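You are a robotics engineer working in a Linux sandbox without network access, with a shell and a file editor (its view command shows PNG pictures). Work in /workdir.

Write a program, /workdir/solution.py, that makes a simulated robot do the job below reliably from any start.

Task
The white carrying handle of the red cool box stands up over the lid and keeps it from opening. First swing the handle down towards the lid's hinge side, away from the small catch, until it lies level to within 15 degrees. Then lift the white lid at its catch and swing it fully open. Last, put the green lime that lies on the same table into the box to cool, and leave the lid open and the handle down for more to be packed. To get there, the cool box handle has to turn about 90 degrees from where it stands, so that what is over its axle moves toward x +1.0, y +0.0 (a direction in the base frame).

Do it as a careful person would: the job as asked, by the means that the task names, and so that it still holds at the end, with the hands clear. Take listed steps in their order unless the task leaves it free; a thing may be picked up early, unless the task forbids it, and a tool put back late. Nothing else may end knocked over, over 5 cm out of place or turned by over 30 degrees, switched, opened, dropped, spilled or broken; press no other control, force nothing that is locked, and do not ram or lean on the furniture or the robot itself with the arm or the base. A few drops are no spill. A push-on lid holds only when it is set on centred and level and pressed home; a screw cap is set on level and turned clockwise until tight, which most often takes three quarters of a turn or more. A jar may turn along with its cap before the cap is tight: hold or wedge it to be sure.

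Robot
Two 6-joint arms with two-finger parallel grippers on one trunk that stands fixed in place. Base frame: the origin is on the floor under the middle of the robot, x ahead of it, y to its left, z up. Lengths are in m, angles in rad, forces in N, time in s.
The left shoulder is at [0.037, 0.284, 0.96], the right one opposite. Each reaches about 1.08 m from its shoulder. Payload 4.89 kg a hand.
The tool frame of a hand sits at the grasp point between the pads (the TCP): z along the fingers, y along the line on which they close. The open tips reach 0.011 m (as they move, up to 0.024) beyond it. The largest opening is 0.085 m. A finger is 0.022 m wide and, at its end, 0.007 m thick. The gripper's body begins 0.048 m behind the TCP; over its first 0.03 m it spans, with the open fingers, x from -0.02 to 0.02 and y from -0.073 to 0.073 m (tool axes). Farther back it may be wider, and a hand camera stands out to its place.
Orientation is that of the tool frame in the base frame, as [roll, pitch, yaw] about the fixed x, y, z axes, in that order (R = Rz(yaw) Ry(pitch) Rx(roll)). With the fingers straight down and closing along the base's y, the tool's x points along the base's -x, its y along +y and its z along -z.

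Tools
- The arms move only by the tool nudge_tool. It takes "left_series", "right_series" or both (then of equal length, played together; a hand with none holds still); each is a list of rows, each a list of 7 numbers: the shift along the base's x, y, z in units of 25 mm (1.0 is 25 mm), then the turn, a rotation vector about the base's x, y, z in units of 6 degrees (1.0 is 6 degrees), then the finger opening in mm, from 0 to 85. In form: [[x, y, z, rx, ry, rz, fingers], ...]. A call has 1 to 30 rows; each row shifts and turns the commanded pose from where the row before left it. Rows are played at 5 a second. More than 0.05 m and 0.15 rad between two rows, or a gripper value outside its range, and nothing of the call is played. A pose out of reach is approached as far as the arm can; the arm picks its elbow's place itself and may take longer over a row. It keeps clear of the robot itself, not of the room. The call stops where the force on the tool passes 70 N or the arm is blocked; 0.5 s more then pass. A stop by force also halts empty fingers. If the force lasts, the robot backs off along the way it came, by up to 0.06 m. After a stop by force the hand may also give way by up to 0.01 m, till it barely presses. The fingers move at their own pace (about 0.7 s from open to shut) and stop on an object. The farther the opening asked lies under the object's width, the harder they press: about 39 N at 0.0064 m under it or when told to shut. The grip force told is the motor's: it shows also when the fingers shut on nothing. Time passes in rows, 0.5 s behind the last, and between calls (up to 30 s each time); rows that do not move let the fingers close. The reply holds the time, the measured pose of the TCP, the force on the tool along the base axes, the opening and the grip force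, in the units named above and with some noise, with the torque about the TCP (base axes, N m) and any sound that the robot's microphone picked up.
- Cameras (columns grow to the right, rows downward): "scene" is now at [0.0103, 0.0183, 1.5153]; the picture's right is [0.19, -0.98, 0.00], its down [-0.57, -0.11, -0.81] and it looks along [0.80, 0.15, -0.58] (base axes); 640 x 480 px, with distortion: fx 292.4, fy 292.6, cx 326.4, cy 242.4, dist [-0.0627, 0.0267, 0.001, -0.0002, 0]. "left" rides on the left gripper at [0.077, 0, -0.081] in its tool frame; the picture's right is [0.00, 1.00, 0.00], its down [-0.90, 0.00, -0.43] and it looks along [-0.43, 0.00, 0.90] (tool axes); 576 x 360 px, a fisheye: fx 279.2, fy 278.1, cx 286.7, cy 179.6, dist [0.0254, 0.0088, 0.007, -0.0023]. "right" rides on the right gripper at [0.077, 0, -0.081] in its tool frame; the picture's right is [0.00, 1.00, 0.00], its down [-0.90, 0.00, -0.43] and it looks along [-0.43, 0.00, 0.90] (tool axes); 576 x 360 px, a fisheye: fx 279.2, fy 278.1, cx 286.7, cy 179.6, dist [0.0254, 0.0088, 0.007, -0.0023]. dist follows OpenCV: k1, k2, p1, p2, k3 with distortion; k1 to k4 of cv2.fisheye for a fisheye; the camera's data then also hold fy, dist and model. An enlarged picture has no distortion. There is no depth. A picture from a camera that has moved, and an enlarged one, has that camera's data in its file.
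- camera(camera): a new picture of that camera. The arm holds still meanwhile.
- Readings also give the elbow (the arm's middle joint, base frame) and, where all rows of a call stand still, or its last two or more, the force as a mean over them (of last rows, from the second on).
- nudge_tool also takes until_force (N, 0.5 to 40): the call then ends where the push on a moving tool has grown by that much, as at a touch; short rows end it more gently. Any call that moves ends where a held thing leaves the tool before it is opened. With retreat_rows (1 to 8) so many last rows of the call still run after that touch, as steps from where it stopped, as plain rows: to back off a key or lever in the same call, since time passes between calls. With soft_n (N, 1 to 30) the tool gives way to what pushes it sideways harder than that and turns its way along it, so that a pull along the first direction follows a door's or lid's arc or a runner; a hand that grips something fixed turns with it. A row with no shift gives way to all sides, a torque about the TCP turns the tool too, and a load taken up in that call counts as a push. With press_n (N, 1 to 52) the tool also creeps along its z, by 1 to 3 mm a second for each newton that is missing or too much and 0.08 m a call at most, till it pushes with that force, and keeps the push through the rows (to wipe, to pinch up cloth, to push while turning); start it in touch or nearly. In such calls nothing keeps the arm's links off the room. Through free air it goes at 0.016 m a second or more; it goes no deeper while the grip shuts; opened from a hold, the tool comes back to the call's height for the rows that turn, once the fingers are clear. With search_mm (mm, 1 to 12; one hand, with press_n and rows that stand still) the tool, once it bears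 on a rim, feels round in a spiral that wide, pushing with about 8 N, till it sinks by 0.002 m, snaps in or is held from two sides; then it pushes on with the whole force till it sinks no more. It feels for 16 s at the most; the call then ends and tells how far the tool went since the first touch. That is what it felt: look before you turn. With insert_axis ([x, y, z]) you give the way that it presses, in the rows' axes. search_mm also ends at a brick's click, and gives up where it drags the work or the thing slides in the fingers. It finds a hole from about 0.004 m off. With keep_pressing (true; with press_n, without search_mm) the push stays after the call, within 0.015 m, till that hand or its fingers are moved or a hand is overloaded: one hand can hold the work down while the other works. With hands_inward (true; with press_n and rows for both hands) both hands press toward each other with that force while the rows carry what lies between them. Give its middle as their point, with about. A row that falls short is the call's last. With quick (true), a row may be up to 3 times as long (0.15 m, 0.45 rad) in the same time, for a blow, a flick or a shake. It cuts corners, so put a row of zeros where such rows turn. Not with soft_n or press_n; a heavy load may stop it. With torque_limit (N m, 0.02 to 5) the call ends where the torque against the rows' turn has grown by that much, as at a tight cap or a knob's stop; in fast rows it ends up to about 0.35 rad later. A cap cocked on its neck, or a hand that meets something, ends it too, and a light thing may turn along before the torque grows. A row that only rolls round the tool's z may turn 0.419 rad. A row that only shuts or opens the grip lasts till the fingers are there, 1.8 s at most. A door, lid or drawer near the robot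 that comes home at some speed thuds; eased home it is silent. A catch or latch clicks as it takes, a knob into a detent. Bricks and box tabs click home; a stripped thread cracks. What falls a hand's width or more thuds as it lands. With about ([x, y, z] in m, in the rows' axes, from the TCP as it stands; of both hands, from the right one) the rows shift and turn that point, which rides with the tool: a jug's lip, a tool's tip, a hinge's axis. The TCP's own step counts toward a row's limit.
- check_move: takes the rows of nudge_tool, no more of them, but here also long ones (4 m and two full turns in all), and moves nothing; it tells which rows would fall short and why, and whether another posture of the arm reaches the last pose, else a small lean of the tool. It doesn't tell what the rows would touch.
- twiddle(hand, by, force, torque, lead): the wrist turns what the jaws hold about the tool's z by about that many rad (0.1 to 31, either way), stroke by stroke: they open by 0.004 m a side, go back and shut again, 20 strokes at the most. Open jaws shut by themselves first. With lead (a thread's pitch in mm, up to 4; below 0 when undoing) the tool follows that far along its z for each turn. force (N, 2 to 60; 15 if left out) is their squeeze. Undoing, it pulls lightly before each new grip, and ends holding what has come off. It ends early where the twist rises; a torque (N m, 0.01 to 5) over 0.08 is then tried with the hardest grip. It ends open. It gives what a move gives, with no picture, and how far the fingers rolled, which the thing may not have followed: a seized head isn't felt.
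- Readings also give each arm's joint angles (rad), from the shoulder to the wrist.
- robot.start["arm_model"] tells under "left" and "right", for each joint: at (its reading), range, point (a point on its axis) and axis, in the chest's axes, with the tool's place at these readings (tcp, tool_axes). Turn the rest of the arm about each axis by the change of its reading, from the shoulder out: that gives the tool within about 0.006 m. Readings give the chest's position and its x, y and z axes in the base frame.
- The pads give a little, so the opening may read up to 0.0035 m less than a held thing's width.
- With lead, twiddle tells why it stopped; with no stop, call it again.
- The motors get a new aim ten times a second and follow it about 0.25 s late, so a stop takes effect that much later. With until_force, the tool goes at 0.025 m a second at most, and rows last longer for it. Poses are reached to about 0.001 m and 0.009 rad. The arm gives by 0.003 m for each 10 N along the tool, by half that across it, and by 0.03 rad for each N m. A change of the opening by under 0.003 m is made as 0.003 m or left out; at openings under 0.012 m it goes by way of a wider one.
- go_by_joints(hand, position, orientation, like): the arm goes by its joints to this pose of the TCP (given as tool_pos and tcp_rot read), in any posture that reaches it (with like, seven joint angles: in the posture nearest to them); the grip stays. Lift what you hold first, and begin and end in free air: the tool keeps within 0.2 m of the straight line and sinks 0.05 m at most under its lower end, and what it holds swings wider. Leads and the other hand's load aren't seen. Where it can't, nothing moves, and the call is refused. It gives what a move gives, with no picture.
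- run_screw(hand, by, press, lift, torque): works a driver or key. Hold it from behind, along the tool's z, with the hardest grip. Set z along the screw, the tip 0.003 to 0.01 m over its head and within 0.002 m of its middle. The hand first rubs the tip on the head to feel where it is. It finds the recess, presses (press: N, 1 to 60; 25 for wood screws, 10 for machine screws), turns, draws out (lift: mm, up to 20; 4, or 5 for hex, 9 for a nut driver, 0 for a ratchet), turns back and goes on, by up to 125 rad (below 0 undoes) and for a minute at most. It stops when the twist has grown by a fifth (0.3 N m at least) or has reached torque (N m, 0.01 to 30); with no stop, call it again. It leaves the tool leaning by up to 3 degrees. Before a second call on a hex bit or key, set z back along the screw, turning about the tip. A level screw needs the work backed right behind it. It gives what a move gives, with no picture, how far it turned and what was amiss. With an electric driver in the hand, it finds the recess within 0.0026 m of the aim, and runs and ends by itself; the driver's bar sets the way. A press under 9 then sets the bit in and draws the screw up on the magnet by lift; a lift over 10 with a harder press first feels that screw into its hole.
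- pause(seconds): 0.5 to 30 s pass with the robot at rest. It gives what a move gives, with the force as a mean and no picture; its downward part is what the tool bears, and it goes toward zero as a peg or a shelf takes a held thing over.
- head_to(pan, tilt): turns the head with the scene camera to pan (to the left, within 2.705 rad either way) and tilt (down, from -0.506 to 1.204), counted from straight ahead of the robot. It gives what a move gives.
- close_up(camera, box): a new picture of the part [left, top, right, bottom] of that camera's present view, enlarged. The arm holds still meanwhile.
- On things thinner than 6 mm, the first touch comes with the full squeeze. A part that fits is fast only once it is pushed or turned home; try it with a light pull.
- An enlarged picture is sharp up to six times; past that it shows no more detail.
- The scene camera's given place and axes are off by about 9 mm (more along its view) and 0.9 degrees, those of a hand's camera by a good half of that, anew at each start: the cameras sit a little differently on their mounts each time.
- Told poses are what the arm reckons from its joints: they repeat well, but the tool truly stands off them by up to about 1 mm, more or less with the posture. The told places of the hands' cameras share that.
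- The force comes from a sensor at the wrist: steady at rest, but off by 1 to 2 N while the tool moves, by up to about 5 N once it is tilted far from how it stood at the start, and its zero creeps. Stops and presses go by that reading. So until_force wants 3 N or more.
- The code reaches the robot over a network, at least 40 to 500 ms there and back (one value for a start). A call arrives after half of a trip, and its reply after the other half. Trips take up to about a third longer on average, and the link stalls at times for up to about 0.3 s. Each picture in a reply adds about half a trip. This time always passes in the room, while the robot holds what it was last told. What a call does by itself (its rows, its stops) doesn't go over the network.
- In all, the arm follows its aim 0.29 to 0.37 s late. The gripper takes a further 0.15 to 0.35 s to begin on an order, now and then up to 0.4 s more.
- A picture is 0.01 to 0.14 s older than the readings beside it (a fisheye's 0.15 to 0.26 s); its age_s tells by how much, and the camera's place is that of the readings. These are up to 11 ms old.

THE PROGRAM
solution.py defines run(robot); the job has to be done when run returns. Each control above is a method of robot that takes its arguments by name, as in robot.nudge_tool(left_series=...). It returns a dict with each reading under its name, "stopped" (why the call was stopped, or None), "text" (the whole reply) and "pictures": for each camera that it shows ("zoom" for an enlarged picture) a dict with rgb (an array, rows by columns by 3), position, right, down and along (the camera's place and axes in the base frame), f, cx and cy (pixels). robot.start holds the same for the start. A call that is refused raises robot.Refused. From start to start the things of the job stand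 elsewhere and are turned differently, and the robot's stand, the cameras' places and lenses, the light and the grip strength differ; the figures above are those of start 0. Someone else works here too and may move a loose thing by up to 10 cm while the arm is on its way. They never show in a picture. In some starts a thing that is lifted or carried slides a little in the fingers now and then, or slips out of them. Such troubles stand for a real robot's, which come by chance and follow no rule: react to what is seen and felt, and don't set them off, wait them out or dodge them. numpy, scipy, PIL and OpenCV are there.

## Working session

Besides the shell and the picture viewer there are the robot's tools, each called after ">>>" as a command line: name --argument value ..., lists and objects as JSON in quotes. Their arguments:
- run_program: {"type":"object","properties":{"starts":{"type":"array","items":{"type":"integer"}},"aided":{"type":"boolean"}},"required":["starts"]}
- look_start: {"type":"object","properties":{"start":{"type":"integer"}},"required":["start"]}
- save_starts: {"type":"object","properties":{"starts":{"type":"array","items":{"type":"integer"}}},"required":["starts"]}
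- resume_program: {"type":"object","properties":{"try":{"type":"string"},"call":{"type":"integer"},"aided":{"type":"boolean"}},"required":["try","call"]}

Start 0 reads:
time: 0.0
left_tool_pos: [0.3032, 0.2423, 1.4163]
left_tcp_rot: [3.142, 0.0, 3.141]
left_contact_force: [0.0, 0.0, 0.0]
left_moment: [0.0, 0.0, 0.0]
left_gripper_width: 0.0852
left_grasp_force: 0.0
left_joint angles: [0.169, -0.236, 0.0, 0.993, 0.757, 1.571, 0.169]
left_elbow: [-0.039, 0.4299, 1.373]
right_tool_pos: [0.3832, -0.0582, 1.4158]
right_tcp_rot: [-3.141, -0.002, -3.142]
right_contact_force: [0.0, 0.0, 0.0]
right_moment: [0.0, 0.0, 0.0]
right_gripper_width: 0.0852
right_grasp_force: 0.1
right_joint angles: [0.562, 0.229, 0.0, 0.532, 0.759, 1.571, 0.56]
right_elbow: [0.138, -0.3629, 1.374]
chest position: [-0.0, -0.0001, 0.96]
chest axes: [[1.0, -0.0002, 0.0], [0.0002, 1.0, 0.0], [0.0, 0.0, 1.0]]
head pan, tilt: [0.188, 0.623]
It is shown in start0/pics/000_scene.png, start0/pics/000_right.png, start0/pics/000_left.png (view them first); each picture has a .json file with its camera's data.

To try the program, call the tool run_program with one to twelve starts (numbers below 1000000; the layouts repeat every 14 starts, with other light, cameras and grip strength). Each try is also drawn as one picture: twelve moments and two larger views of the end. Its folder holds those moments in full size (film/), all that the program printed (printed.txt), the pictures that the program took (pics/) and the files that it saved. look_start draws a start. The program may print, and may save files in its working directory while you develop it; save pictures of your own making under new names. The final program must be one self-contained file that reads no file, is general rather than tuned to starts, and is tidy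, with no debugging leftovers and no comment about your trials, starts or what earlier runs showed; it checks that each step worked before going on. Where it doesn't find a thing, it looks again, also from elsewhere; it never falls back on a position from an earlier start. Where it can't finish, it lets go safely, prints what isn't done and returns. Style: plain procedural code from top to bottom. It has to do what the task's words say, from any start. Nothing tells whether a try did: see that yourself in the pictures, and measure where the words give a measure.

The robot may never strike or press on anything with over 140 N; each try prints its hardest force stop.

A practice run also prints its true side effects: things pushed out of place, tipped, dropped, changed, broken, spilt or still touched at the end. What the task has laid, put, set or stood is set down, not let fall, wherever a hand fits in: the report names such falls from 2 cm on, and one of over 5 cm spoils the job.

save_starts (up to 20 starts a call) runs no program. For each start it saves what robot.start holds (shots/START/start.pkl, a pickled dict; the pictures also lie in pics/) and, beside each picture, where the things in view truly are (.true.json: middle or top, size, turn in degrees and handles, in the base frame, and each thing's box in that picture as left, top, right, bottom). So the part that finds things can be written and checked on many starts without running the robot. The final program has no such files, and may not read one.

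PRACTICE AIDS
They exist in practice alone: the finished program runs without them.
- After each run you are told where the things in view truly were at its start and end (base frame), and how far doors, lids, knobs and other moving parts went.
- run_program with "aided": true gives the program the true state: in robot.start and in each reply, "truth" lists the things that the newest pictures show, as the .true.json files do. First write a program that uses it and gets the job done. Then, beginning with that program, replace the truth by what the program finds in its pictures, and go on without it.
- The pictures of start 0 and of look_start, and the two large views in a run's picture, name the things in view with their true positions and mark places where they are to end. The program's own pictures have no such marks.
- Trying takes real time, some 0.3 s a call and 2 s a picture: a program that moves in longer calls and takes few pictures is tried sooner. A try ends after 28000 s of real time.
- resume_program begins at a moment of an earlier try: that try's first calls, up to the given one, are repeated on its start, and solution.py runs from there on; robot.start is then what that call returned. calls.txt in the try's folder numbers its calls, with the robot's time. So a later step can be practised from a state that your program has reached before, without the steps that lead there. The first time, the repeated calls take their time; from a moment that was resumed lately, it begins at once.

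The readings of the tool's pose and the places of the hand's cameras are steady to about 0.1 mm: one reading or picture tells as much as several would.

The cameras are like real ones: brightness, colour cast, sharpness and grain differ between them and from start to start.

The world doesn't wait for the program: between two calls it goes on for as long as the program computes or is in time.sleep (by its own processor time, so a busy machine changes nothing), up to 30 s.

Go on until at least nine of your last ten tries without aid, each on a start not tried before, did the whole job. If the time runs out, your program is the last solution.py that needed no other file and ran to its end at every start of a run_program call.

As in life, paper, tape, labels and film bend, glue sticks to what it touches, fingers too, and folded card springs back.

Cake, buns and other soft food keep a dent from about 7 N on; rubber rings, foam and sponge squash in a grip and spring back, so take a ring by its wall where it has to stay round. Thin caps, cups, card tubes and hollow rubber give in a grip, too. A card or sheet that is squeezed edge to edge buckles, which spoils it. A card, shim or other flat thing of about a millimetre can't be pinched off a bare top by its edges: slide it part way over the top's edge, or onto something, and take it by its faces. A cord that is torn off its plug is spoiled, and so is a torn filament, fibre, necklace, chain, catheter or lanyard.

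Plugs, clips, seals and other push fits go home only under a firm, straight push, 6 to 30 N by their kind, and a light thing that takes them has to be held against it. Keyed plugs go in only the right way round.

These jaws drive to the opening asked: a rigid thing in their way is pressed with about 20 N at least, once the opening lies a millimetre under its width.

```bash
cd /workdir && ls -laR . | head -50 && cat start0/pics/*.json
```

```text
.:
total 16
drwxr-xr-x  4 agent agent 4096 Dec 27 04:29 .
drwxr-xr-x 22 root  root  4096 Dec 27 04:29 ..
drwxr-xr-x  2 agent agent 4096 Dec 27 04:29 pics
drwxr-xr-x  3 agent agent 4096 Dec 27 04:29 start0

./pics:
total 8
drwxr-xr-x 2 agent agent 4096 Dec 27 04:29 .
drwxr-xr-x 4 agent agent 4096 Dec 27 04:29 ..

./start0:
total 12
drwxr-xr-x 3 agent agent 4096 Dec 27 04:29 .
drwxr-xr-x 4 agent agent 4096 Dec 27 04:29 ..
drwxr-xr-x 2 agent agent 4096 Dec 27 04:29 pics

./start0/pics:
total 1128
drwxr-xr-x 2 agent agent   4096 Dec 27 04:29 .
drwxr-xr-x 3 agent agent   4096 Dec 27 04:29 ..
-rw-r--r-- 1 agent agent    272 Jan  1  1970 000_left.json
-rw-r--r-- 1 agent agent 329100 Jan  1  1970 000_left.png
-rw-r--r-- 1 agent agent    273 Jan  1  1970 000_right.json
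-rw-r--r-- 1 agent agent 280852 Jan  1  1970 000_right.png
-rw-r--r-- 1 agent agent    275 Jan  1  1970 000_scene.json
-rw-r--r-- 1 agent agent 519306 Jan  1  1970 000_scene.png
{"position": [0.2264, 0.2422, 1.4979], "right": [-0.0019, 1.0, -0.0017], "down": [0.9017, 0.0024, 0.4324], "along": [0.4324, -0.0007, -0.9017], "f": 279.2, "cx": 286.7, "cy": 179.6, "fy": 278.1, "dist": [0.0254, 0.0088, 0.007, -0.0023], "model": "fisheye", "age_s": 0.159}{"position": [0.3063, -0.0586, 1.4975], "right": [-0.0021, 1.0, -0.0012], "down": [0.9023, 0.0024, 0.4312], "along": [0.4312, -0.0002, -0.9023], "f": 279.2, "cx": 286.7, "cy": 179.6, "fy": 278.1, "dist": [0.0254, 0.0088, 0.007, -0.0023], "model": "fisheye", "age_s": 0.212}{"position": [0.0103, 0.0183, 1.5153], "right": [0.1868, -0.9824, 0.0], "down": [-0.5733, -0.109, -0.8121], "along": [0.7978, 0.1517, -0.5835], "f": 292.4, "cx": 326.4, "cy": 242.4, "fy": 292.6, "dist": [-0.0627, 0.0267, 0.001, -0.0002, 0], "model": "radial", "age_s": 0.017}
```

View /workdir/start0/pics/000_scene.png

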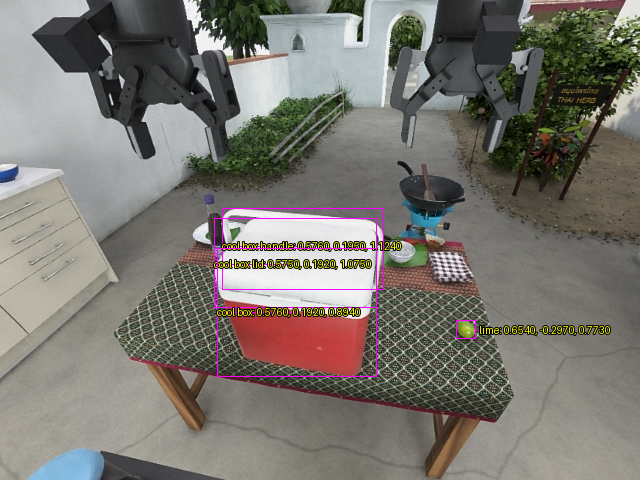

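View /workdir/start0/pics/000_right.png

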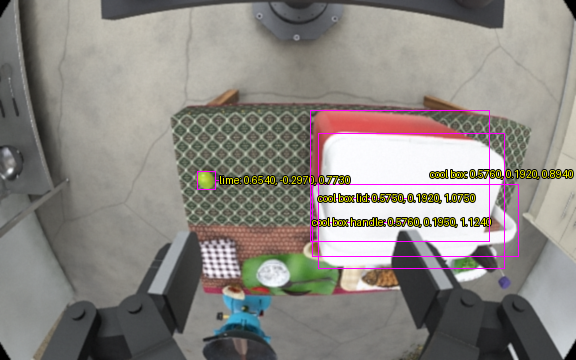

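View /workdir/start0/pics/000_left.png

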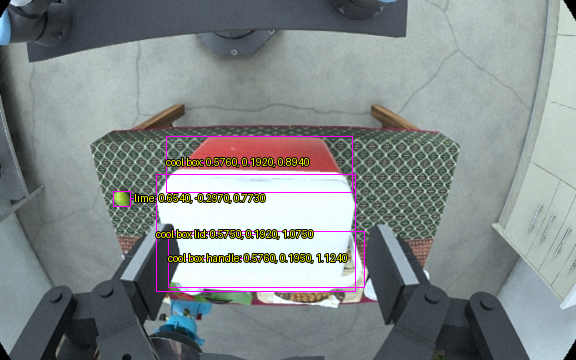

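>>> save_starts --starts '[0,1,2,3,4,5,6,7,8,9,10,11,12,13]'

```text
shots/0: start.pkl, pics/000_scene.true.json, pics/000_right.true.json, pics/000_left.true.json
shots/1: start.pkl, pics/000_scene.true.json, pics/000_right.true.json, pics/000_left.true.json
shots/2: start.pkl, pics/000_scene.true.json, pics/000_right.true.json, pics/000_left.true.json
shots/3: start.pkl, pics/000_scene.true.json, pics/000_right.true.json, pics/000_left.true.json
shots/4: start.pkl, pics/000_scene.true.json, pics/000_right.true.json, pics/000_left.true.json
shots/5: start.pkl, pics/000_scene.true.json, pics/000_right.true.json, pics/000_left.true.json
shots/6: start.pkl, pics/000_scene.true.json, pics/000_right.true.json, pics/000_left.true.json
shots/7: start.pkl, pics/000_scene.true.json, pics/000_right.true.json, pics/000_left.true.json
shots/8: start.pkl, pics/000_scene.true.json, pics/000_right.true.json, pics/000_left.true.json
shots/9: start.pkl, pics/000_scene.true.json, pics/000_right.true.json, pics/000_left.true.json
shots/10: start.pkl, pics/000_scene.true.json, pics/000_right.true.json, pics/000_left.true.json
shots/11: start.pkl, pics/000_scene.true.json, pics/000_right.true.json, pics/000_left.true.json
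shots/12: start.pkl, pics/000_scene.true.json, pics/000_right.true.json, pics/000_left.true.json
shots/13: start.pkl, pics/000_scene.true.json, pics/000_right.true.json, pics/000_left.true.json
```

```bash
cd /workdir && nproc && free -g && python3 -c "import numpy, scipy, cv2, PIL; print(numpy.__version__, scipy.__version__, cv2.__version__, PIL.__version__)"; python3 --version; pip list 2>/dev/null
```

```text
2
               total        used        free      shared  buff/cache   available
Mem:               3           0           3           0           0           3
Swap:              0           0           0
2.3.5 1.16.1 4.12.0 12.3.0
Python 3.13.15
```

```bash
cd /workdir && ls shots/0 shots/0/pics && cat shots/0/pics/000_scene.true.json && echo && python3 -c "
import pickle, numpy as np
s=pickle.load(open('shots/0/start.pkl','rb'))
for k,v in s.items():
    if k=='pictures':
        for c,p in v.items():
            print(c,{kk:(vv if kk!='rgb' else vv.shape) for kk,vv in p.items()})
    else: print(repr(k),':',v)
"
```

```text
shots/0:
pics
start.pkl

shots/0/pics:
000_left.json
000_left.png
000_left.true.json
000_right.json
000_right.png
000_right.true.json
000_scene.json
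000_scene.png
000_scene.true.json
{"time_s": 0.0, "things": [{"name": "cool box handle", "centre": [0.576, 0.195, 1.124], "handles": [[0.576, 0.192, 1.173]], "moves": "turns", "axis": [-0.02, -1.0, 0.0], "pivot": [0.576, 0.192, 0.988], "now": 0.0, "shut_open": [-96.0, 96.0], "box": [222, 208, 383, 289]}, {"name": "cool box lid", "centre": [0.575, 0.192, 1.075], "handles": [[0.439, 0.194, 1.045]], "moves": "turns", "axis": [0.02, 1.0, 0.0], "pivot": [0.706, 0.19, 1.039], "now": -0.0, "shut_open": [0.0, 105.0], "box": [214, 218, 376, 307]}, {"name": "lime", "centre": [0.654, -0.297, 0.773], "size": [0.059, 0.048, 0.046], "yaw": -150.0, "tilt": 0, "foot_top_z": [0.75, 0.796], "box": [456, 320, 475, 338]}, {"name": "cool box", "centre": [0.576, 0.192, 0.894], "size": [0.37, 0.256, 0.288], "yaw": -91.0, "tilt": 0, "foot_top_z": [0.75, 1.038], "box": [217, 248, 376, 376]}]}
'stopped' : None
'text' : time: 0.0
left_tool_pos: [0.3032, 0.2423, 1.4163]
left_tcp_rot: [3.142, 0.0, 3.141]
left_contact_force: [0.0, 0.0, 0.0]
left_moment: [0.0, 0.0, 0.0]
left_gripper_width: 0.0852
left_grasp_force: 0.0
left_joint angles: [0.169, -0.236, 0.0, 0.993, 0.757, 1.571, 0.169]
left_elbow: [-0.039, 0.4299, 1.373]
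right_tool_pos: [0.3832, -0.0582, 1.4158]
right_tcp_rot: [-3.141, -0.002, -3.142]
right_contact_force: [0.0, 0.0, 0.0]
right_moment: [0.0, 0.0, 0.0]
right_gripper_width: 0.0852
right_grasp_force: 0.1
right_joint angles: [0.562, 0.229, 0.0, 0.532, 0.759, 1.571, 0.56]
right_elbow: [0.138, -0.3629, 1.374]
chest position: [-0.0, -0.0001, 0.96]
chest axes: [[1.0, -0.0002, 0.0], [0.0002, 1.0, 0.0], [0.0, 0.0, 1.0]]
head pan, tilt: [0.188, 0.623]
'time' : 0.0
'left_tool_pos' : [0.3032, 0.2423, 1.4163]
'left_tcp_rot' : [3.142, 0.0, 3.141]
'left_contact_force' : [0.0, 0.0, 0.0]
'left_moment' : [0.0, 0.0, 0.0]
'left_gripper_width' : 0.0852
'left_grasp_force' : 0.0
'left_joint angles' : [0.169, -0.236, 0.0, 0.993, 0.757, 1.571, 0.169]
'left_elbow' : [-0.039, 0.4299, 1.373]
'right_tool_pos' : [0.3832, -0.0582, 1.4158]
'right_tcp_rot' : [-3.141, -0.002, -3.142]
'right_contact_force' : [0.0, 0.0, 0.0]
'right_moment' : [0.0, 0.0, 0.0]
'right_gripper_width' : 0.0852
'right_grasp_force' : 0.1
'right_joint angles' : [0.562, 0.229, 0.0, 0.532, 0.759, 1.571, 0.56]
'right_elbow' : [0.138, -0.3629, 1.374]
'chest position' : [-0.0, -0.0001, 0.96]
'chest axes' : [[1.0, -0.0002, 0.0], [0.0002, 1.0, 0.0], [0.0, 0.0, 1.0]]
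'head pan, tilt' : [0.188, 0.623]
scene {'position': array([0.0103, 0.0183, 1.5153]), 'right': array([ 0.1868, -0.9824,  0.    ]), 'down': array([-0.5733, -0.109 , -0.8121]), 'along': array([ 0.7978,  0.1517, -0.5835]), 'f': 292.4, 'cx': 326.4, 'cy': 242.4, 'fy': 292.6, 'dist': array([-0.0627,  0.0267,  0.001 , -0.0002,  0.    ]), 'model': 'radial', 'age_s': 0.017, 'rgb': (480, 640, 3)}
right {'position': array([ 0.3063, -0.0586,  1.4975]), 'right': array([-0.0021,  1.    , -0.0012]), 'down': array([0.9023, 0.0024, 0.4312]), 'along': array([ 4.312e-01, -2.000e-04, -9.023e-01]), 'f': 279.2, 'cx': 286.7, 'cy': 179.6, 'fy': 278.1, 'dist': array([ 0.0254,  0.0088,  0.007 , -0.0023]), 'model': 'fisheye', 'age_s': 0.212, 'rgb': (360, 576, 3)}
left {'position': array([0.2264, 0.2422, 1.4979]), 'right': array([-0.0019,  1.    , -0.0017]), 'down': array([0.9017, 0.0024, 0.4324]), 'along': array([ 4.324e-01, -7.000e-04, -9.017e-01]), 'f': 279.2, 'cx': 286.7, 'cy': 179.6, 'fy': 278.1, 'dist': array([ 0.0254,  0.0088,  0.007 , -0.0023]), 'model': 'fisheye', 'age_s': 0.159, 'rgb': (360, 576, 3)}
'arm_model' : {'left': {'at': [0.17, -0.23632, 0.0, 0.99274, 0.75677, 1.57062, 0.17], 'range': [[-2.96706, 2.96706], [-1.65806, 1.95477], [0.0, 0.0], [0.03491, 2.86234], [-1.15192, 4.76475], [-2.96706, 2.96706], [-3.05433, 3.05433]], 'point': [[0.06, 0.42, 0.0], [0.0367, 0.284, 0.0], [0.0367, 0.284, 0.0], [-0.0392, 0.4299, 0.4132], [0.226, 0.3844, 0.6983], [0.2045, 0.2592, 0.6983], [0.3031, 0.2423, 0.5983]], 'axis': [[0.0, 0.0, -1.0], [0.1692, 0.9856, 0.0], [0.0, 0.0, 0.0], [0.1692, 0.9856, 0.0], [-0.1692, -0.9856, 0.0], [0.9856, -0.1692, 0.0003], [-0.0003, 0.0003, 1.0]], 'slides': [False, False, False, False, False, False, False], 'tcp': [0.3031, 0.2423, 0.4563], 'tool_axes': [[-1.0, 0.0, -0.0003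], [0.0, 1.0, -0.0003], [0.0003, -0.0003, -1.0]]}, 'right': {'at': [0.56147, 0.22829, 0.0, 0.5325, 0.75992, 1.57045, 0.56112], 'range': [[-2.96706, 2.96706], [-1.65806, 1.95477], [0.0, 0.0], [0.03491, 2.86234], [-1.15192, 4.76475], [-2.96706, 2.96706], [-3.05433, 3.05433]], 'point': [[0.06, -0.42, 0.0], [-0.0135, -0.3032, 0.0], [-0.0135, -0.3032, 0.0], [0.1377, -0.3629, 0.414], [0.3665, -0.219, 0.6979], [0.2989, -0.1115, 0.6979], [0.3835, -0.0582, 0.5978]], 'axis': [[0.0, 0.0, 1.0], [-0.5324, 0.8465, 0.0], [0.0, 0.0, 0.0], [-0.5324, 0.8465, 0.0], [0.5324, -0.8465, 0.0], [-0.8465, -0.5324, 0.0009], [-0.0009, -0.0002, -1.0]], 'slides': [False, False, False, False, False, False, False], 'tcp': [0.3833, -0.0583, 0.4558], 'tool_axes': [[-1.0, -0.0003, 0.0009], [-0.0003, 1.0, -0.0002], [-0.0009, -0.0002, -1.0]]}}
```

```bash
cd /workdir && python3 -c "
import pickle, json, numpy as np
for i in range(14):
    s=pickle.load(open(f'shots/{i}/start.pkl','rb'))
    print('==',i,s['left_tool_pos'],s['right_tool_pos'],s['head pan, tilt'],s['chest position'], s['pictures']['scene']['position'], s['pictures']['scene']['f'])
    seen={}
    for c in ['scene','left','right']:
        t=json.load(open(f'shots/{i}/pics/000_{c}.true.json'))
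        for th in t['things']:
            seen.setdefault(th['name'],th)
    for n,th in seen.items():
        print('   ',{k:v for k,v in th.items() if k not in('box','moves')})
"
python3 -c "
import cv2, numpy as np
ims=[cv2.imread(f'/workdir/shots/{i}/pics/000_scene.png') for i in range(14)]
for k in range(0,14,4):
    g=ims[k:k+4]
    while len(g)<4: g.append(np.zeros_like(ims[0]))
    cv2.imwrite(f'/workdir/pics/m_scene{k//4}.png',np.vstack([np.hstack(g[:2]),np.hstack(g[2:])]))
"
```

```text
== 0 [0.3032, 0.2423, 1.4163] [0.3832, -0.0582, 1.4158] [0.188, 0.623] [-0.0, -0.0001, 0.96] [0.0103 0.0183 1.5153] 292.4
    {'name': 'cool box handle', 'centre': [0.576, 0.195, 1.124], 'handles': [[0.576, 0.192, 1.173]], 'axis': [-0.02, -1.0, 0.0], 'pivot': [0.576, 0.192, 0.988], 'now': 0.0, 'shut_open': [-96.0, 96.0]}
    {'name': 'cool box lid', 'centre': [0.575, 0.192, 1.075], 'handles': [[0.439, 0.194, 1.045]], 'axis': [0.02, 1.0, 0.0], 'pivot': [0.706, 0.19, 1.039], 'now': -0.0, 'shut_open': [0.0, 105.0]}
    {'name': 'lime', 'centre': [0.654, -0.297, 0.773], 'size': [0.059, 0.048, 0.046], 'yaw': -150.0, 'tilt': 0, 'foot_top_z': [0.75, 0.796]}
    {'name': 'cool box', 'centre': [0.576, 0.192, 0.894], 'size': [0.37, 0.256, 0.288], 'yaw': -91.0, 'tilt': 0, 'foot_top_z': [0.75, 1.038]}
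== 1 [0.3533, 0.316, 1.4164] [0.3849, -0.0454, 1.4161] [0.302, 0.728] [0.0001, 0.0, 0.9601] [0.0032 0.0278 1.5054] 315.5
    {'name': 'cool box handle', 'centre': [0.556, 0.21, 1.124], 'handles': [[0.556, 0.207, 1.173]], 'axis': [0.19, -0.98, 0.0], 'pivot': [0.556, 0.207, 0.988], 'now': 0.0, 'shut_open': [-96.0, 96.0]}
    {'name': 'cool box lid', 'centre': [0.555, 0.207, 1.075], 'handles': [[0.422, 0.181, 1.045]], 'axis': [-0.19, 0.98, 0.0], 'pivot': [0.684, 0.232, 1.039], 'now': -0.0, 'shut_open': [0.0, 105.0]}
    {'name': 'lime', 'centre': [0.761, -0.291, 0.773], 'size': [0.059, 0.048, 0.046], 'yaw': -129.0, 'tilt': 0, 'foot_top_z': [0.75, 0.796]}
    {'name': 'cool box', 'centre': [0.556, 0.207, 0.894], 'size': [0.37, 0.256, 0.288], 'yaw': -79.0, 'tilt': 0, 'foot_top_z': [0.75, 1.038]}
== 2 [0.3157, 0.2261, 1.4159] [0.3797, -0.0809, 1.4366] [-0.009, 0.686] [-0.0001, -0.0, 0.96] [ 9.4000e-03 -9.0000e-04  1.5093e+00] 294.3
    {'name': 'cool box handle', 'centre': [0.664, 0.173, 1.124], 'handles': [[0.665, 0.171, 1.173]], 'axis': [0.33, -0.94, 0.0], 'pivot': [0.665, 0.171, 0.988], 'now': 0.0, 'shut_open': [-96.0, 96.0]}
    {'name': 'cool box lid', 'centre': [0.664, 0.171, 1.075], 'handles': [[0.536, 0.125, 1.045]], 'axis': [-0.33, 0.94, 0.0], 'pivot': [0.788, 0.214, 1.039], 'now': -0.0, 'shut_open': [0.0, 105.0]}
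    {'name': 'lime', 'centre': [0.564, -0.3, 0.773], 'size': [0.059, 0.048, 0.046], 'yaw': 84.0, 'tilt': 0, 'foot_top_z': [0.75, 0.796]}
    {'name': 'cool box', 'centre': [0.665, 0.171, 0.894], 'size': [0.37, 0.256, 0.288], 'yaw': -71.0, 'tilt': 0, 'foot_top_z': [0.75, 1.038]}
== 3 [0.3238, 0.2136, 1.4438] [0.3685, -0.1208, 1.4166] [0.314, 0.763] [-0.0001, 0.0, 0.96] [1.1000e-03 2.8300e-02 1.5021e+00] 292.7
    {'name': 'cool box handle', 'centre': [0.532, 0.145, 1.124], 'handles': [[0.531, 0.143, 1.173]], 'axis': [-0.26, -0.97, 0.0], 'pivot': [0.531, 0.143, 0.988], 'now': 0.0, 'shut_open': [-96.0, 96.0]}
    {'name': 'cool box lid', 'centre': [0.53, 0.143, 1.075], 'handles': [[0.399, 0.178, 1.045]], 'axis': [0.26, 0.97, 0.0], 'pivot': [0.657, 0.109, 1.039], 'now': -0.0, 'shut_open': [0.0, 105.0]}
    {'name': 'lime', 'centre': [0.637, -0.129, 0.773], 'size': [0.059, 0.048, 0.046], 'yaw': 64.0, 'tilt': 0, 'foot_top_z': [0.75, 0.796]}
    {'name': 'cool box', 'centre': [0.531, 0.143, 0.894], 'size': [0.37, 0.256, 0.288], 'yaw': -105.0, 'tilt': 0, 'foot_top_z': [0.75, 1.038]}
== 4 [0.3221, 0.3477, 1.4158] [0.3877, 0.0077, 1.416] [0.182, 0.695] [0.0, -0.0, 0.9601] [0.0074 0.0172 1.5084] 268.0
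    {'name': 'cool box handle', 'centre': [0.603, 0.228, 1.124], 'handles': [[0.606, 0.228, 1.173]], 'axis': [1.0, -0.08, 0.0], 'pivot': [0.606, 0.228, 0.988], 'now': 0.0, 'shut_open': [-96.0, 96.0]}
    {'name': 'cool box lid', 'centre': [0.606, 0.227, 1.075], 'handles': [[0.596, 0.091, 1.045]], 'axis': [-1.0, 0.08, 0.0], 'pivot': [0.616, 0.358, 1.039], 'now': -0.0, 'shut_open': [0.0, 105.0]}
    {'name': 'lime', 'centre': [0.753, -0.18, 0.773], 'size': [0.059, 0.048, 0.046], 'yaw': 166.0, 'tilt': 0, 'foot_top_z': [0.75, 0.796]}
    {'name': 'cool box', 'centre': [0.606, 0.228, 0.894], 'size': [0.37, 0.256, 0.288], 'yaw': -4.0, 'tilt': 0, 'foot_top_z': [0.75, 1.038]}
== 5 [0.2995, 0.2462, 1.4161] [0.3866, -0.0341, 1.4161] [0.162, 0.592] [0.0, 0.0, 0.9601] [0.0119 0.016  1.5184] 285.0
    {'name': 'cool box handle', 'centre': [0.619, 0.235, 1.124], 'handles': [[0.619, 0.232, 1.173]], 'axis': [0.01, -1.0, 0.0], 'pivot': [0.619, 0.232, 0.988], 'now': 0.0, 'shut_open': [-96.0, 96.0]}
    {'name': 'cool box lid', 'centre': [0.618, 0.232, 1.075], 'handles': [[0.482, 0.23, 1.045]], 'axis': [-0.01, 1.0, 0.0], 'pivot': [0.749, 0.233, 1.039], 'now': -0.0, 'shut_open': [0.0, 105.0]}
    {'name': 'lime', 'centre': [0.566, -0.144, 0.773], 'size': [0.059, 0.048, 0.046], 'yaw': 38.0, 'tilt': 0, 'foot_top_z': [0.75, 0.796]}
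    {'name': 'cool box', 'centre': [0.619, 0.232, 0.894], 'size': [0.37, 0.256, 0.288], 'yaw': -89.0, 'tilt': 0, 'foot_top_z': [0.75, 1.038]}
== 6 [0.3615, 0.3072, 1.416] [0.3772, -0.0895, 1.4153] [0.127, 0.661] [0.0, -0.0001, 0.9601] [0.0097 0.0123 1.5116] 347.1
    {'name': 'cool box handle', 'centre': [0.622, 0.195, 1.124], 'handles': [[0.623, 0.193, 1.173]], 'axis': [0.26, -0.96, 0.0], 'pivot': [0.623, 0.193, 0.988], 'now': 0.0, 'shut_open': [-96.0, 96.0]}
    {'name': 'cool box lid', 'centre': [0.622, 0.193, 1.075], 'handles': [[0.491, 0.157, 1.045]], 'axis': [-0.26, 0.96, 0.0], 'pivot': [0.748, 0.227, 1.039], 'now': -0.0, 'shut_open': [0.0, 105.0]}
    {'name': 'lime', 'centre': [0.569, -0.195, 0.773], 'size': [0.059, 0.048, 0.046], 'yaw': 131.0, 'tilt': 0, 'foot_top_z': [0.75, 0.796]}
    {'name': 'cool box', 'centre': [0.623, 0.193, 0.894], 'size': [0.37, 0.256, 0.288], 'yaw': -75.0, 'tilt': 0, 'foot_top_z': [0.75, 1.038]}
== 7 [0.3575, 0.1513, 1.4379] [0.3519, -0.1645, 1.4401] [-0.044, 0.684] [0.0, 0.0, 0.9598] [ 0.0094 -0.0042  1.5095] 296.7
    {'name': 'cool box handle', 'centre': [0.55, 0.011, 1.124], 'handles': [[0.55, 0.008, 1.173]], 'axis': [-0.01, -1.0, 0.0], 'pivot': [0.55, 0.008, 0.988], 'now': 0.0, 'shut_open': [-96.0, 96.0]}
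    {'name': 'cool box lid', 'centre': [0.549, 0.008, 1.075], 'handles': [[0.413, 0.01, 1.045]], 'axis': [0.01, 1.0, 0.0], 'pivot': [0.68, 0.006, 1.039], 'now': -0.0, 'shut_open': [0.0, 105.0]}
    {'name': 'lime', 'centre': [0.548, -0.289, 0.773], 'size': [0.059, 0.048, 0.046], 'yaw': -177.0, 'tilt': 0, 'foot_top_z': [0.75, 0.796]}
    {'name': 'cool box', 'centre': [0.55, 0.008, 0.894], 'size': [0.37, 0.256, 0.288], 'yaw': -91.0, 'tilt': 0, 'foot_top_z': [0.75, 1.038]}
== 8 [0.3222, 0.2165, 1.4167] [0.3777, -0.0886, 1.4159] [0.112, 0.733] [-0.0, -0.0001, 0.96] [0.0066 0.0104 1.5049] 283.3
    {'name': 'cool box handle', 'centre': [0.64, 0.236, 1.124], 'handles': [[0.641, 0.234, 1.173]], 'axis': [0.33, -0.94, 0.0], 'pivot': [0.641, 0.234, 0.988], 'now': 0.0, 'shut_open': [-96.0, 96.0]}
    {'name': 'cool box lid', 'centre': [0.64, 0.234, 1.075], 'handles': [[0.512, 0.189, 1.045]], 'axis': [-0.33, 0.94, 0.0], 'pivot': [0.764, 0.277, 1.039], 'now': -0.0, 'shut_open': [0.0, 105.0]}
    {'name': 'lime', 'centre': [0.555, -0.325, 0.773], 'size': [0.059, 0.048, 0.046], 'yaw': 59.0, 'tilt': 0, 'foot_top_z': [0.75, 0.796]}
    {'name': 'cool box', 'centre': [0.641, 0.234, 0.894], 'size': [0.37, 0.256, 0.288], 'yaw': -71.0, 'tilt': 0, 'foot_top_z': [0.75, 1.038]}
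== 9 [0.326, 0.2109, 1.4164] [0.3862, -0.0338, 1.416] [0.145, 0.646] [0.0, 0.0001, 0.9602] [0.0101 0.014  1.5131] 291.1
    {'name': 'cool box handle', 'centre': [0.586, 0.218, 1.124], 'handles': [[0.586, 0.215, 1.173]], 'axis': [-0.03, -1.0, 0.0], 'pivot': [0.586, 0.215, 0.988], 'now': 0.0, 'shut_open': [-96.0, 96.0]}
    {'name': 'cool box lid', 'centre': [0.585, 0.215, 1.075], 'handles': [[0.449, 0.219, 1.045]], 'axis': [0.03, 1.0, 0.0], 'pivot': [0.716, 0.211, 1.039], 'now': -0.0, 'shut_open': [0.0, 105.0]}
    {'name': 'lime', 'centre': [0.476, -0.198, 0.773], 'size': [0.059, 0.048, 0.046], 'yaw': 68.0, 'tilt': 0, 'foot_top_z': [0.75, 0.796]}
    {'name': 'cool box', 'centre': [0.586, 0.215, 0.894], 'size': [0.37, 0.256, 0.288], 'yaw': -92.0, 'tilt': 0, 'foot_top_z': [0.75, 1.038]}
== 10 [0.3654, 0.3024, 1.4161] [0.3861, -0.0379, 1.4159] [0.335, 0.677] [-0.0001, 0.0001, 0.96] [0.0045 0.0315 1.51  ] 344.8
    {'name': 'cool box handle', 'centre': [0.577, 0.27, 1.124], 'handles': [[0.578, 0.268, 1.173]], 'axis': [0.28, -0.96, 0.0], 'pivot': [0.578, 0.268, 0.988], 'now': 0.0, 'shut_open': [-96.0, 96.0]}
    {'name': 'cool box lid', 'centre': [0.577, 0.268, 1.075], 'handles': [[0.447, 0.229, 1.045]], 'axis': [-0.28, 0.96, 0.0], 'pivot': [0.703, 0.304, 1.039], 'now': -0.0, 'shut_open': [0.0, 105.0]}
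    {'name': 'lime', 'centre': [0.478, -0.17, 0.773], 'size': [0.059, 0.048, 0.046], 'yaw': 136.0, 'tilt': 0, 'foot_top_z': [0.75, 0.796]}
    {'name': 'cool box', 'centre': [0.578, 0.268, 0.894], 'size': [0.37, 0.256, 0.288], 'yaw': -74.0, 'tilt': 0, 'foot_top_z': [0.75, 1.038]}
== 11 [0.33, 0.2034, 1.4165] [0.3737, -0.1032, 1.4158] [0.298, 0.742] [0.0001, 0.0, 0.9599] [0.0027 0.0273 1.504 ] 338.3
    {'name': 'cool box handle', 'centre': [0.504, 0.159, 1.124], 'handles': [[0.503, 0.157, 1.173]], 'axis': [-0.39, -0.92, 0.0], 'pivot': [0.503, 0.157, 0.988], 'now': 0.0, 'shut_open': [-96.0, 96.0]}
    {'name': 'cool box lid', 'centre': [0.502, 0.157, 1.075], 'handles': [[0.377, 0.21, 1.045]], 'axis': [0.39, 0.92, 0.0], 'pivot': [0.623, 0.107, 1.039], 'now': -0.0, 'shut_open': [0.0, 105.0]}
    {'name': 'lime', 'centre': [0.608, -0.182, 0.773], 'size': [0.059, 0.048, 0.046], 'yaw': -79.0, 'tilt': 0, 'foot_top_z': [0.75, 0.796]}
    {'name': 'cool box', 'centre': [0.503, 0.157, 0.894], 'size': [0.37, 0.256, 0.288], 'yaw': -113.0, 'tilt': 0, 'foot_top_z': [0.75, 1.038]}
== 12 [0.3583, 0.311, 1.4162] [0.3878, 0.0038, 1.4161] [0.379, 0.641] [0.0001, 0.0003, 0.9599] [0.0045 0.0361 1.5137] 253.8
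    {'name': 'cool box handle', 'centre': [0.597, 0.293, 1.124], 'handles': [[0.598, 0.291, 1.173]], 'axis': [0.42, -0.91, 0.0], 'pivot': [0.598, 0.291, 0.988], 'now': 0.0, 'shut_open': [-96.0, 96.0]}
    {'name': 'cool box lid', 'centre': [0.597, 0.291, 1.075], 'handles': [[0.474, 0.233, 1.045]], 'axis': [-0.42, 0.91, 0.0], 'pivot': [0.716, 0.346, 1.039], 'now': -0.0, 'shut_open': [0.0, 105.0]}
    {'name': 'lime', 'centre': [0.73, -0.165, 0.773], 'size': [0.059, 0.048, 0.046], 'yaw': -60.0, 'tilt': 0, 'foot_top_z': [0.75, 0.796]}
    {'name': 'cool box', 'centre': [0.598, 0.291, 0.894], 'size': [0.37, 0.256, 0.288], 'yaw': -65.0, 'tilt': 0, 'foot_top_z': [0.75, 1.038]}
== 13 [0.3643, 0.1316, 1.4159] [0.3644, -0.1356, 1.4161] [0.133, 0.695] [-0.0, 0.0001, 0.9601] [0.0081 0.0126 1.5084] 290.1
    {'name': 'cool box handle', 'centre': [0.489, 0.039, 1.124], 'handles': [[0.488, 0.036, 1.173]], 'axis': [-0.25, -0.97, 0.0], 'pivot': [0.488, 0.036, 0.988], 'now': 0.0, 'shut_open': [-96.0, 96.0]}
    {'name': 'cool box lid', 'centre': [0.487, 0.036, 1.075], 'handles': [[0.355, 0.07, 1.045]], 'axis': [0.25, 0.97, 0.0], 'pivot': [0.614, 0.004, 1.039], 'now': -0.0, 'shut_open': [0.0, 105.0]}
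    {'name': 'lime', 'centre': [0.391, -0.317, 0.773], 'size': [0.059, 0.048, 0.046], 'yaw': 78.0, 'tilt': 0, 'foot_top_z': [0.75, 0.796]}
    {'name': 'cool box', 'centre': [0.488, 0.036, 0.894], 'size': [0.37, 0.256, 0.288], 'yaw': -104.0, 'tilt': 0, 'foot_top_z': [0.75, 1.038]}
```

View /workdir/pics/m_scene0.png

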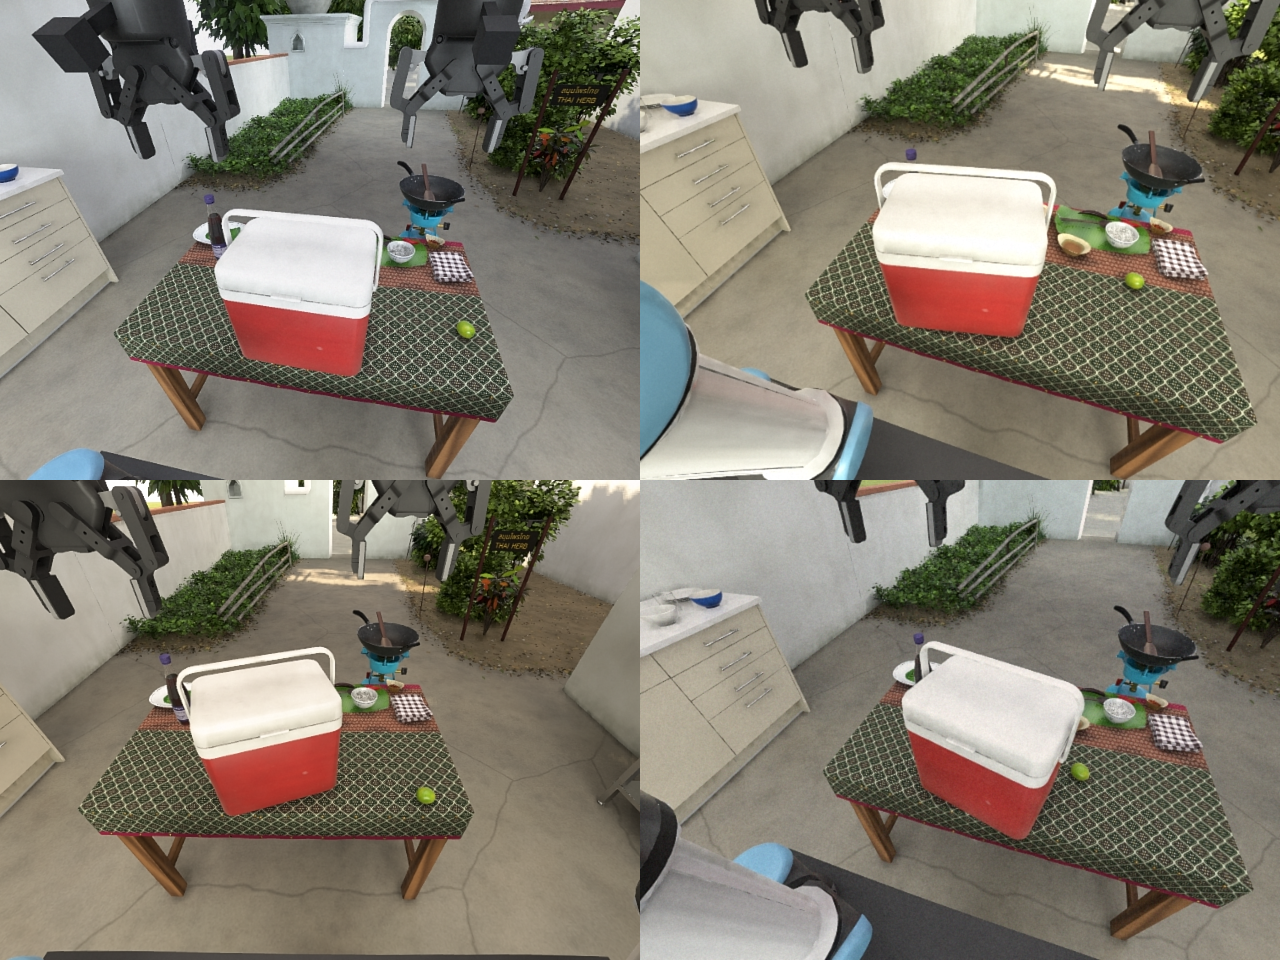

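View /workdir/pics/m_scene1.png

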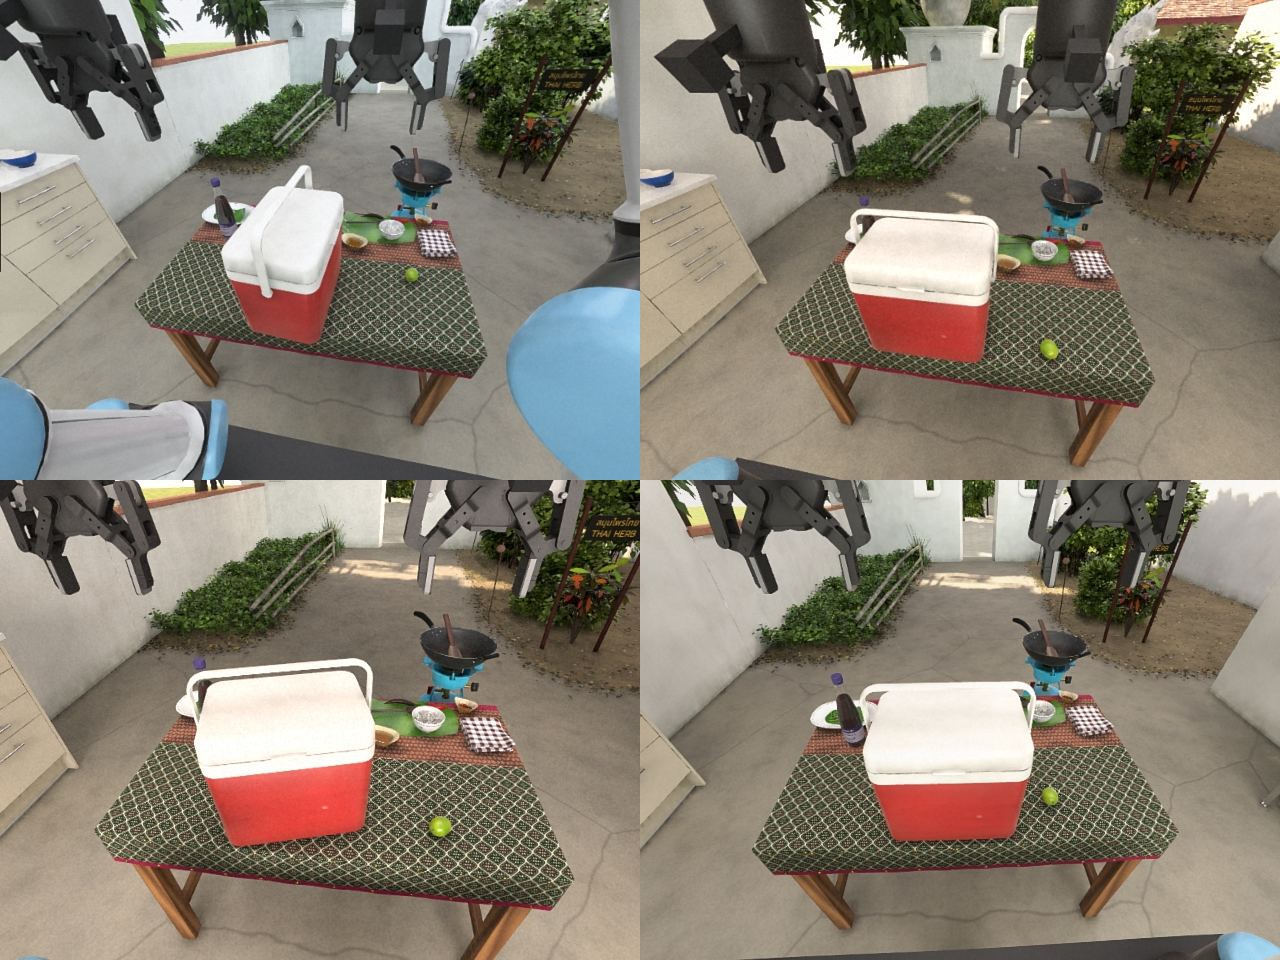

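View /workdir/pics/m_scene2.png

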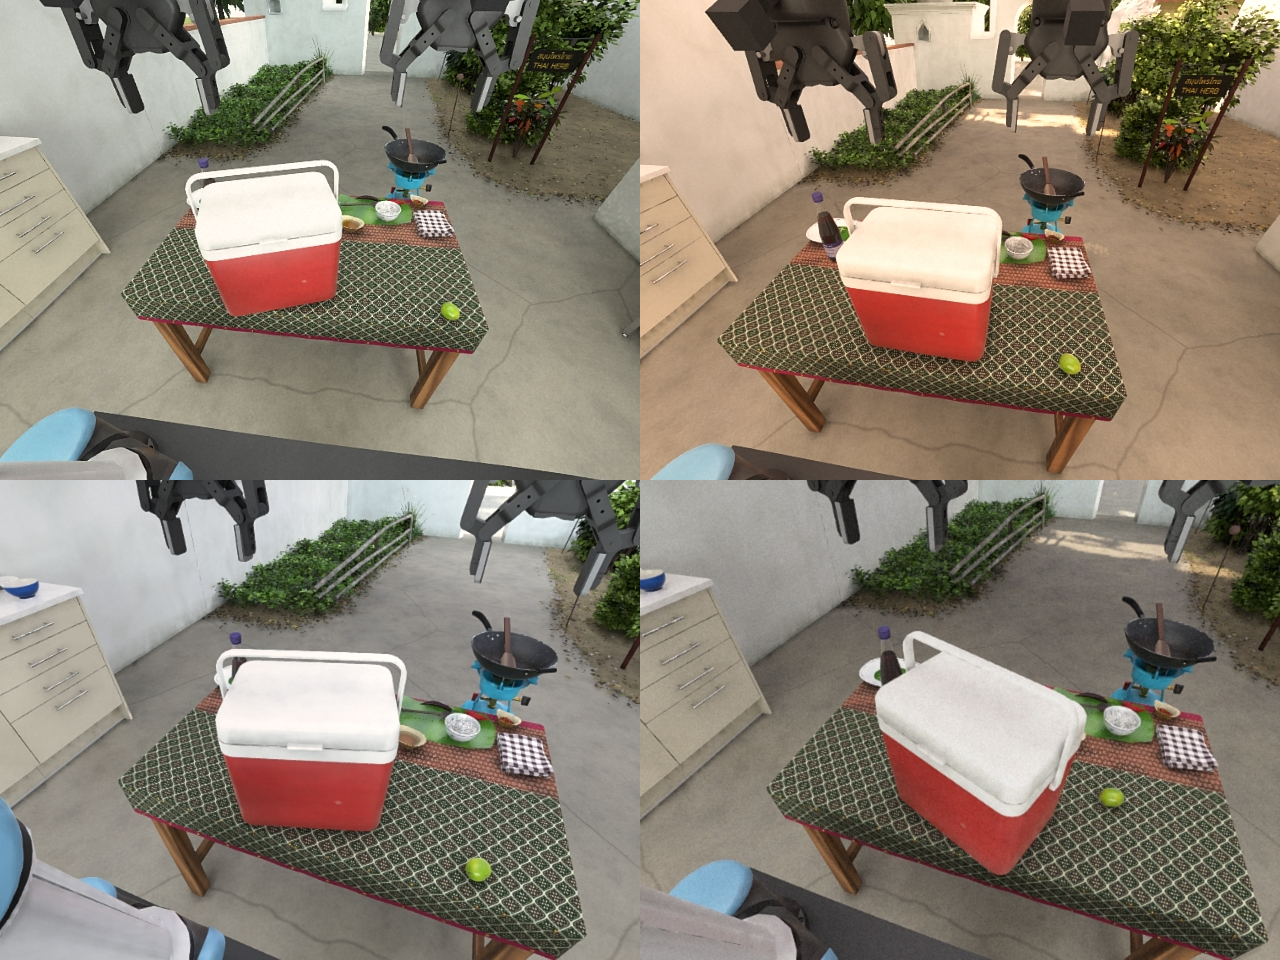

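View /workdir/pics/m_scene3.png

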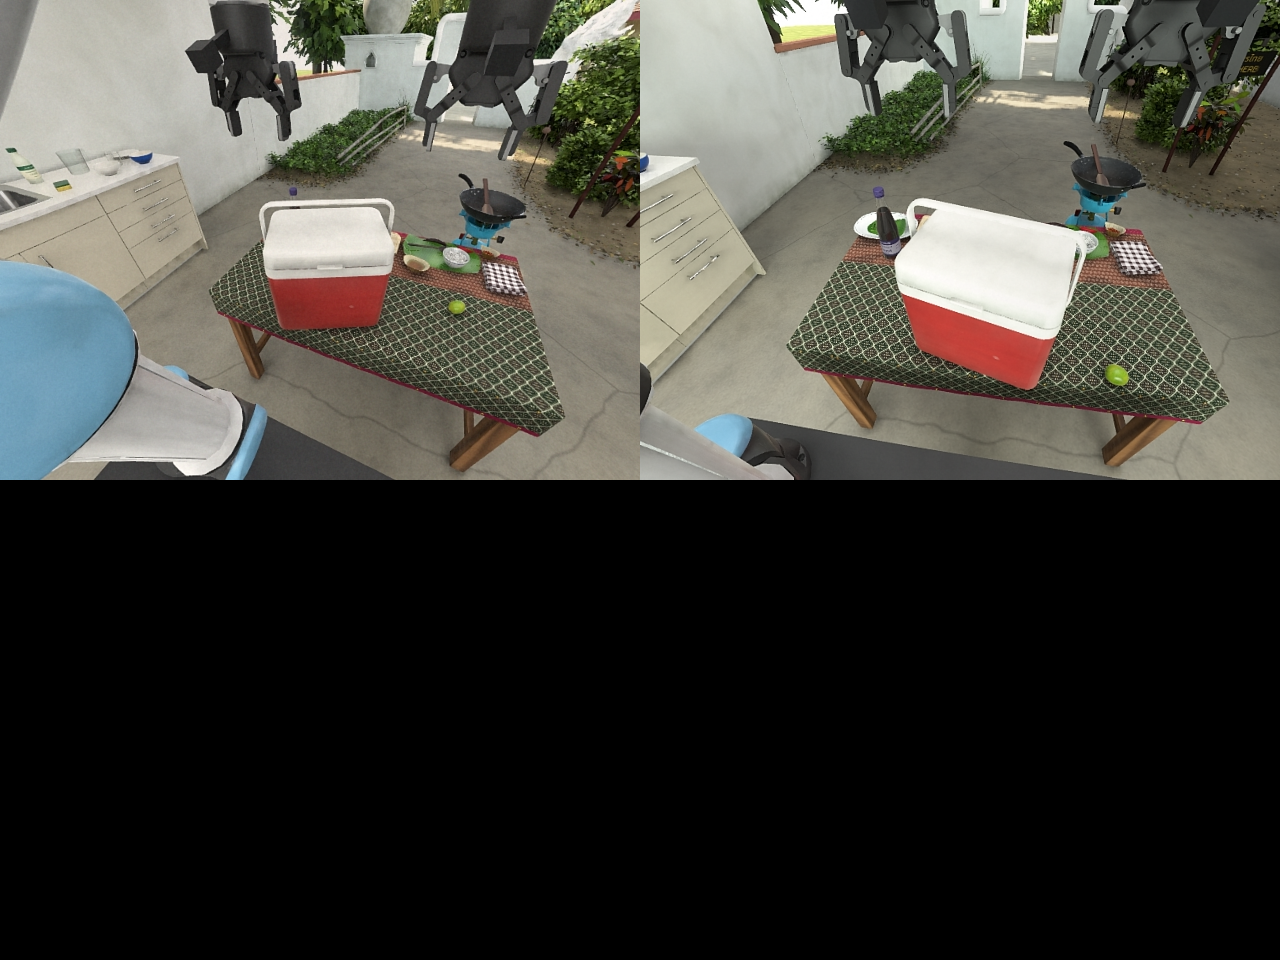

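```bash
mkdir -p /workdir/dev && cd /workdir && cat > dev/common.py <<'EOF'
import numpy as np, cv2, pickle
from scipy.spatial.transform import Rotation as Rot

UP = np.array([0.0, 0.0, 1.0])

def unit(v):
    v = np.asarray(v, float)
    return v / np.linalg.norm(v)

def pose_of(reading, hand):
    return np.array(reading[hand + "_tool_pos"], float), Rot.from_euler("xyz", reading[hand + "_tcp_rot"]).as_matrix()

def frame(z, x):
    z = unit(z)
    x = unit(np.asarray(x, float) - np.dot(x, z) * z)
    return np.column_stack([x, np.cross(z, x), z])

def rows_to(p0, R0, way, grip, step=0.04, turn=0.13):
    rows = []
    for p1, R1 in way:
        d = np.asarray(p1) - p0
        w = Rot.from_matrix(R1 @ R0.T).as_rotvec()
        n = max(1, int(np.ceil(max(np.linalg.norm(d) / step, np.linalg.norm(w) / turn))))
        rows += [[*(d / n / 0.025), *(np.degrees(w) / n / 6.0), grip]] * n
        p0, R0 = np.asarray(p1, float), R1
    return [[float(x) for x in r] for r in rows]

def move(robot, st, hand, way, grip, step=0.04, turn=0.13, **kw):
    p0, R0 = pose_of(st["r"], hand)
    rows = rows_to(p0, R0, way, grip, step, turn)
    for i in range(0, len(rows), 30):
        r = robot.nudge_tool(**{hand + "_series": rows[i:i + 30]}, **kw)
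        st["r"] = r
        if r["stopped"]:
            break
    p, R = pose_of(r, hand)
    print("move", hand, "t", r["time"], "stopped", r["stopped"], "err", np.round((p - way[-1][0]) * 1000, 1), round(np.degrees(Rot.from_matrix(R @ way[-1][1].T).magnitude()), 1), "F", r[hand + "_contact_force"], "w", r[hand + "_gripper_width"], "q", r[hand + "_joint angles"])
    return r

def truth_box(r):
    t = {x["name"]: x for x in (r["truth"]["things"] if isinstance(r["truth"], dict) else r["truth"])}
    return t
EOF
cat > dev/e1.py <<'EOF'
def run(robot):
    st = {"r": robot.start}
    print(robot.start["truth"])
    t = truth_box(robot.start)
    c = np.array(t["cool box handle"]["pivot"]); c[2] = 0
    a = np.radians(t["cool box"]["yaw"] + 90)
    u = np.array([np.cos(a), np.sin(a), 0]); v = np.cross(UP, u)
    P = lambda a, b, z: c + a * u + b * v + z * UP
    r = robot.close_up(camera="scene", box=[200, 195, 400, 345])
    print(r["text"], list(r.keys()), list(r["pictures"].keys()), {k: x for k, x in r["pictures"]["zoom"].items() if k != "rgb"}, r["pictures"]["zoom"]["rgb"].shape)
    r = robot.close_up(camera="scene", box=[240, 260, 346, 340])
    # left hand looks at the catch from the front
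    R = frame(u - 0.3 * UP, UP)
    r = move(robot, st, "left", [(P(-0.27, 0, 1.30), frame(u - 1.5 * UP, -u))], 85)
    print(r["text"], list(r["pictures"].keys()))
    r = robot.check_move(left_series=rows_to(*pose_of(st["r"], "left"), [(P(-0.22, 0, 1.10), frame(u, -UP))], 85))
    print(r["text"], list(r.keys()))
    r = robot.check_move(left_series=rows_to(*pose_of(st["r"], "left"), [(P(-0.22, 0, 1.10), frame(u, UP))], 85))
    print(r["text"])
    r = move(robot, st, "left", [(P(-0.22, 0, 1.10), frame(u, -UP))], 85)
    robot.camera(camera="left")
    robot.camera(camera="scene")
    r = move(robot, st, "left", [(P(-0.19, 0, 1.06), frame(u, -UP))], 85)
    robot.camera(camera="left")
    robot.close_up(camera="left", box=[188, 50, 388, 200])
    robot.camera(camera="scene")
EOF
cat dev/common.py dev/e1.py > solution.py
```

```text
(no output)
```

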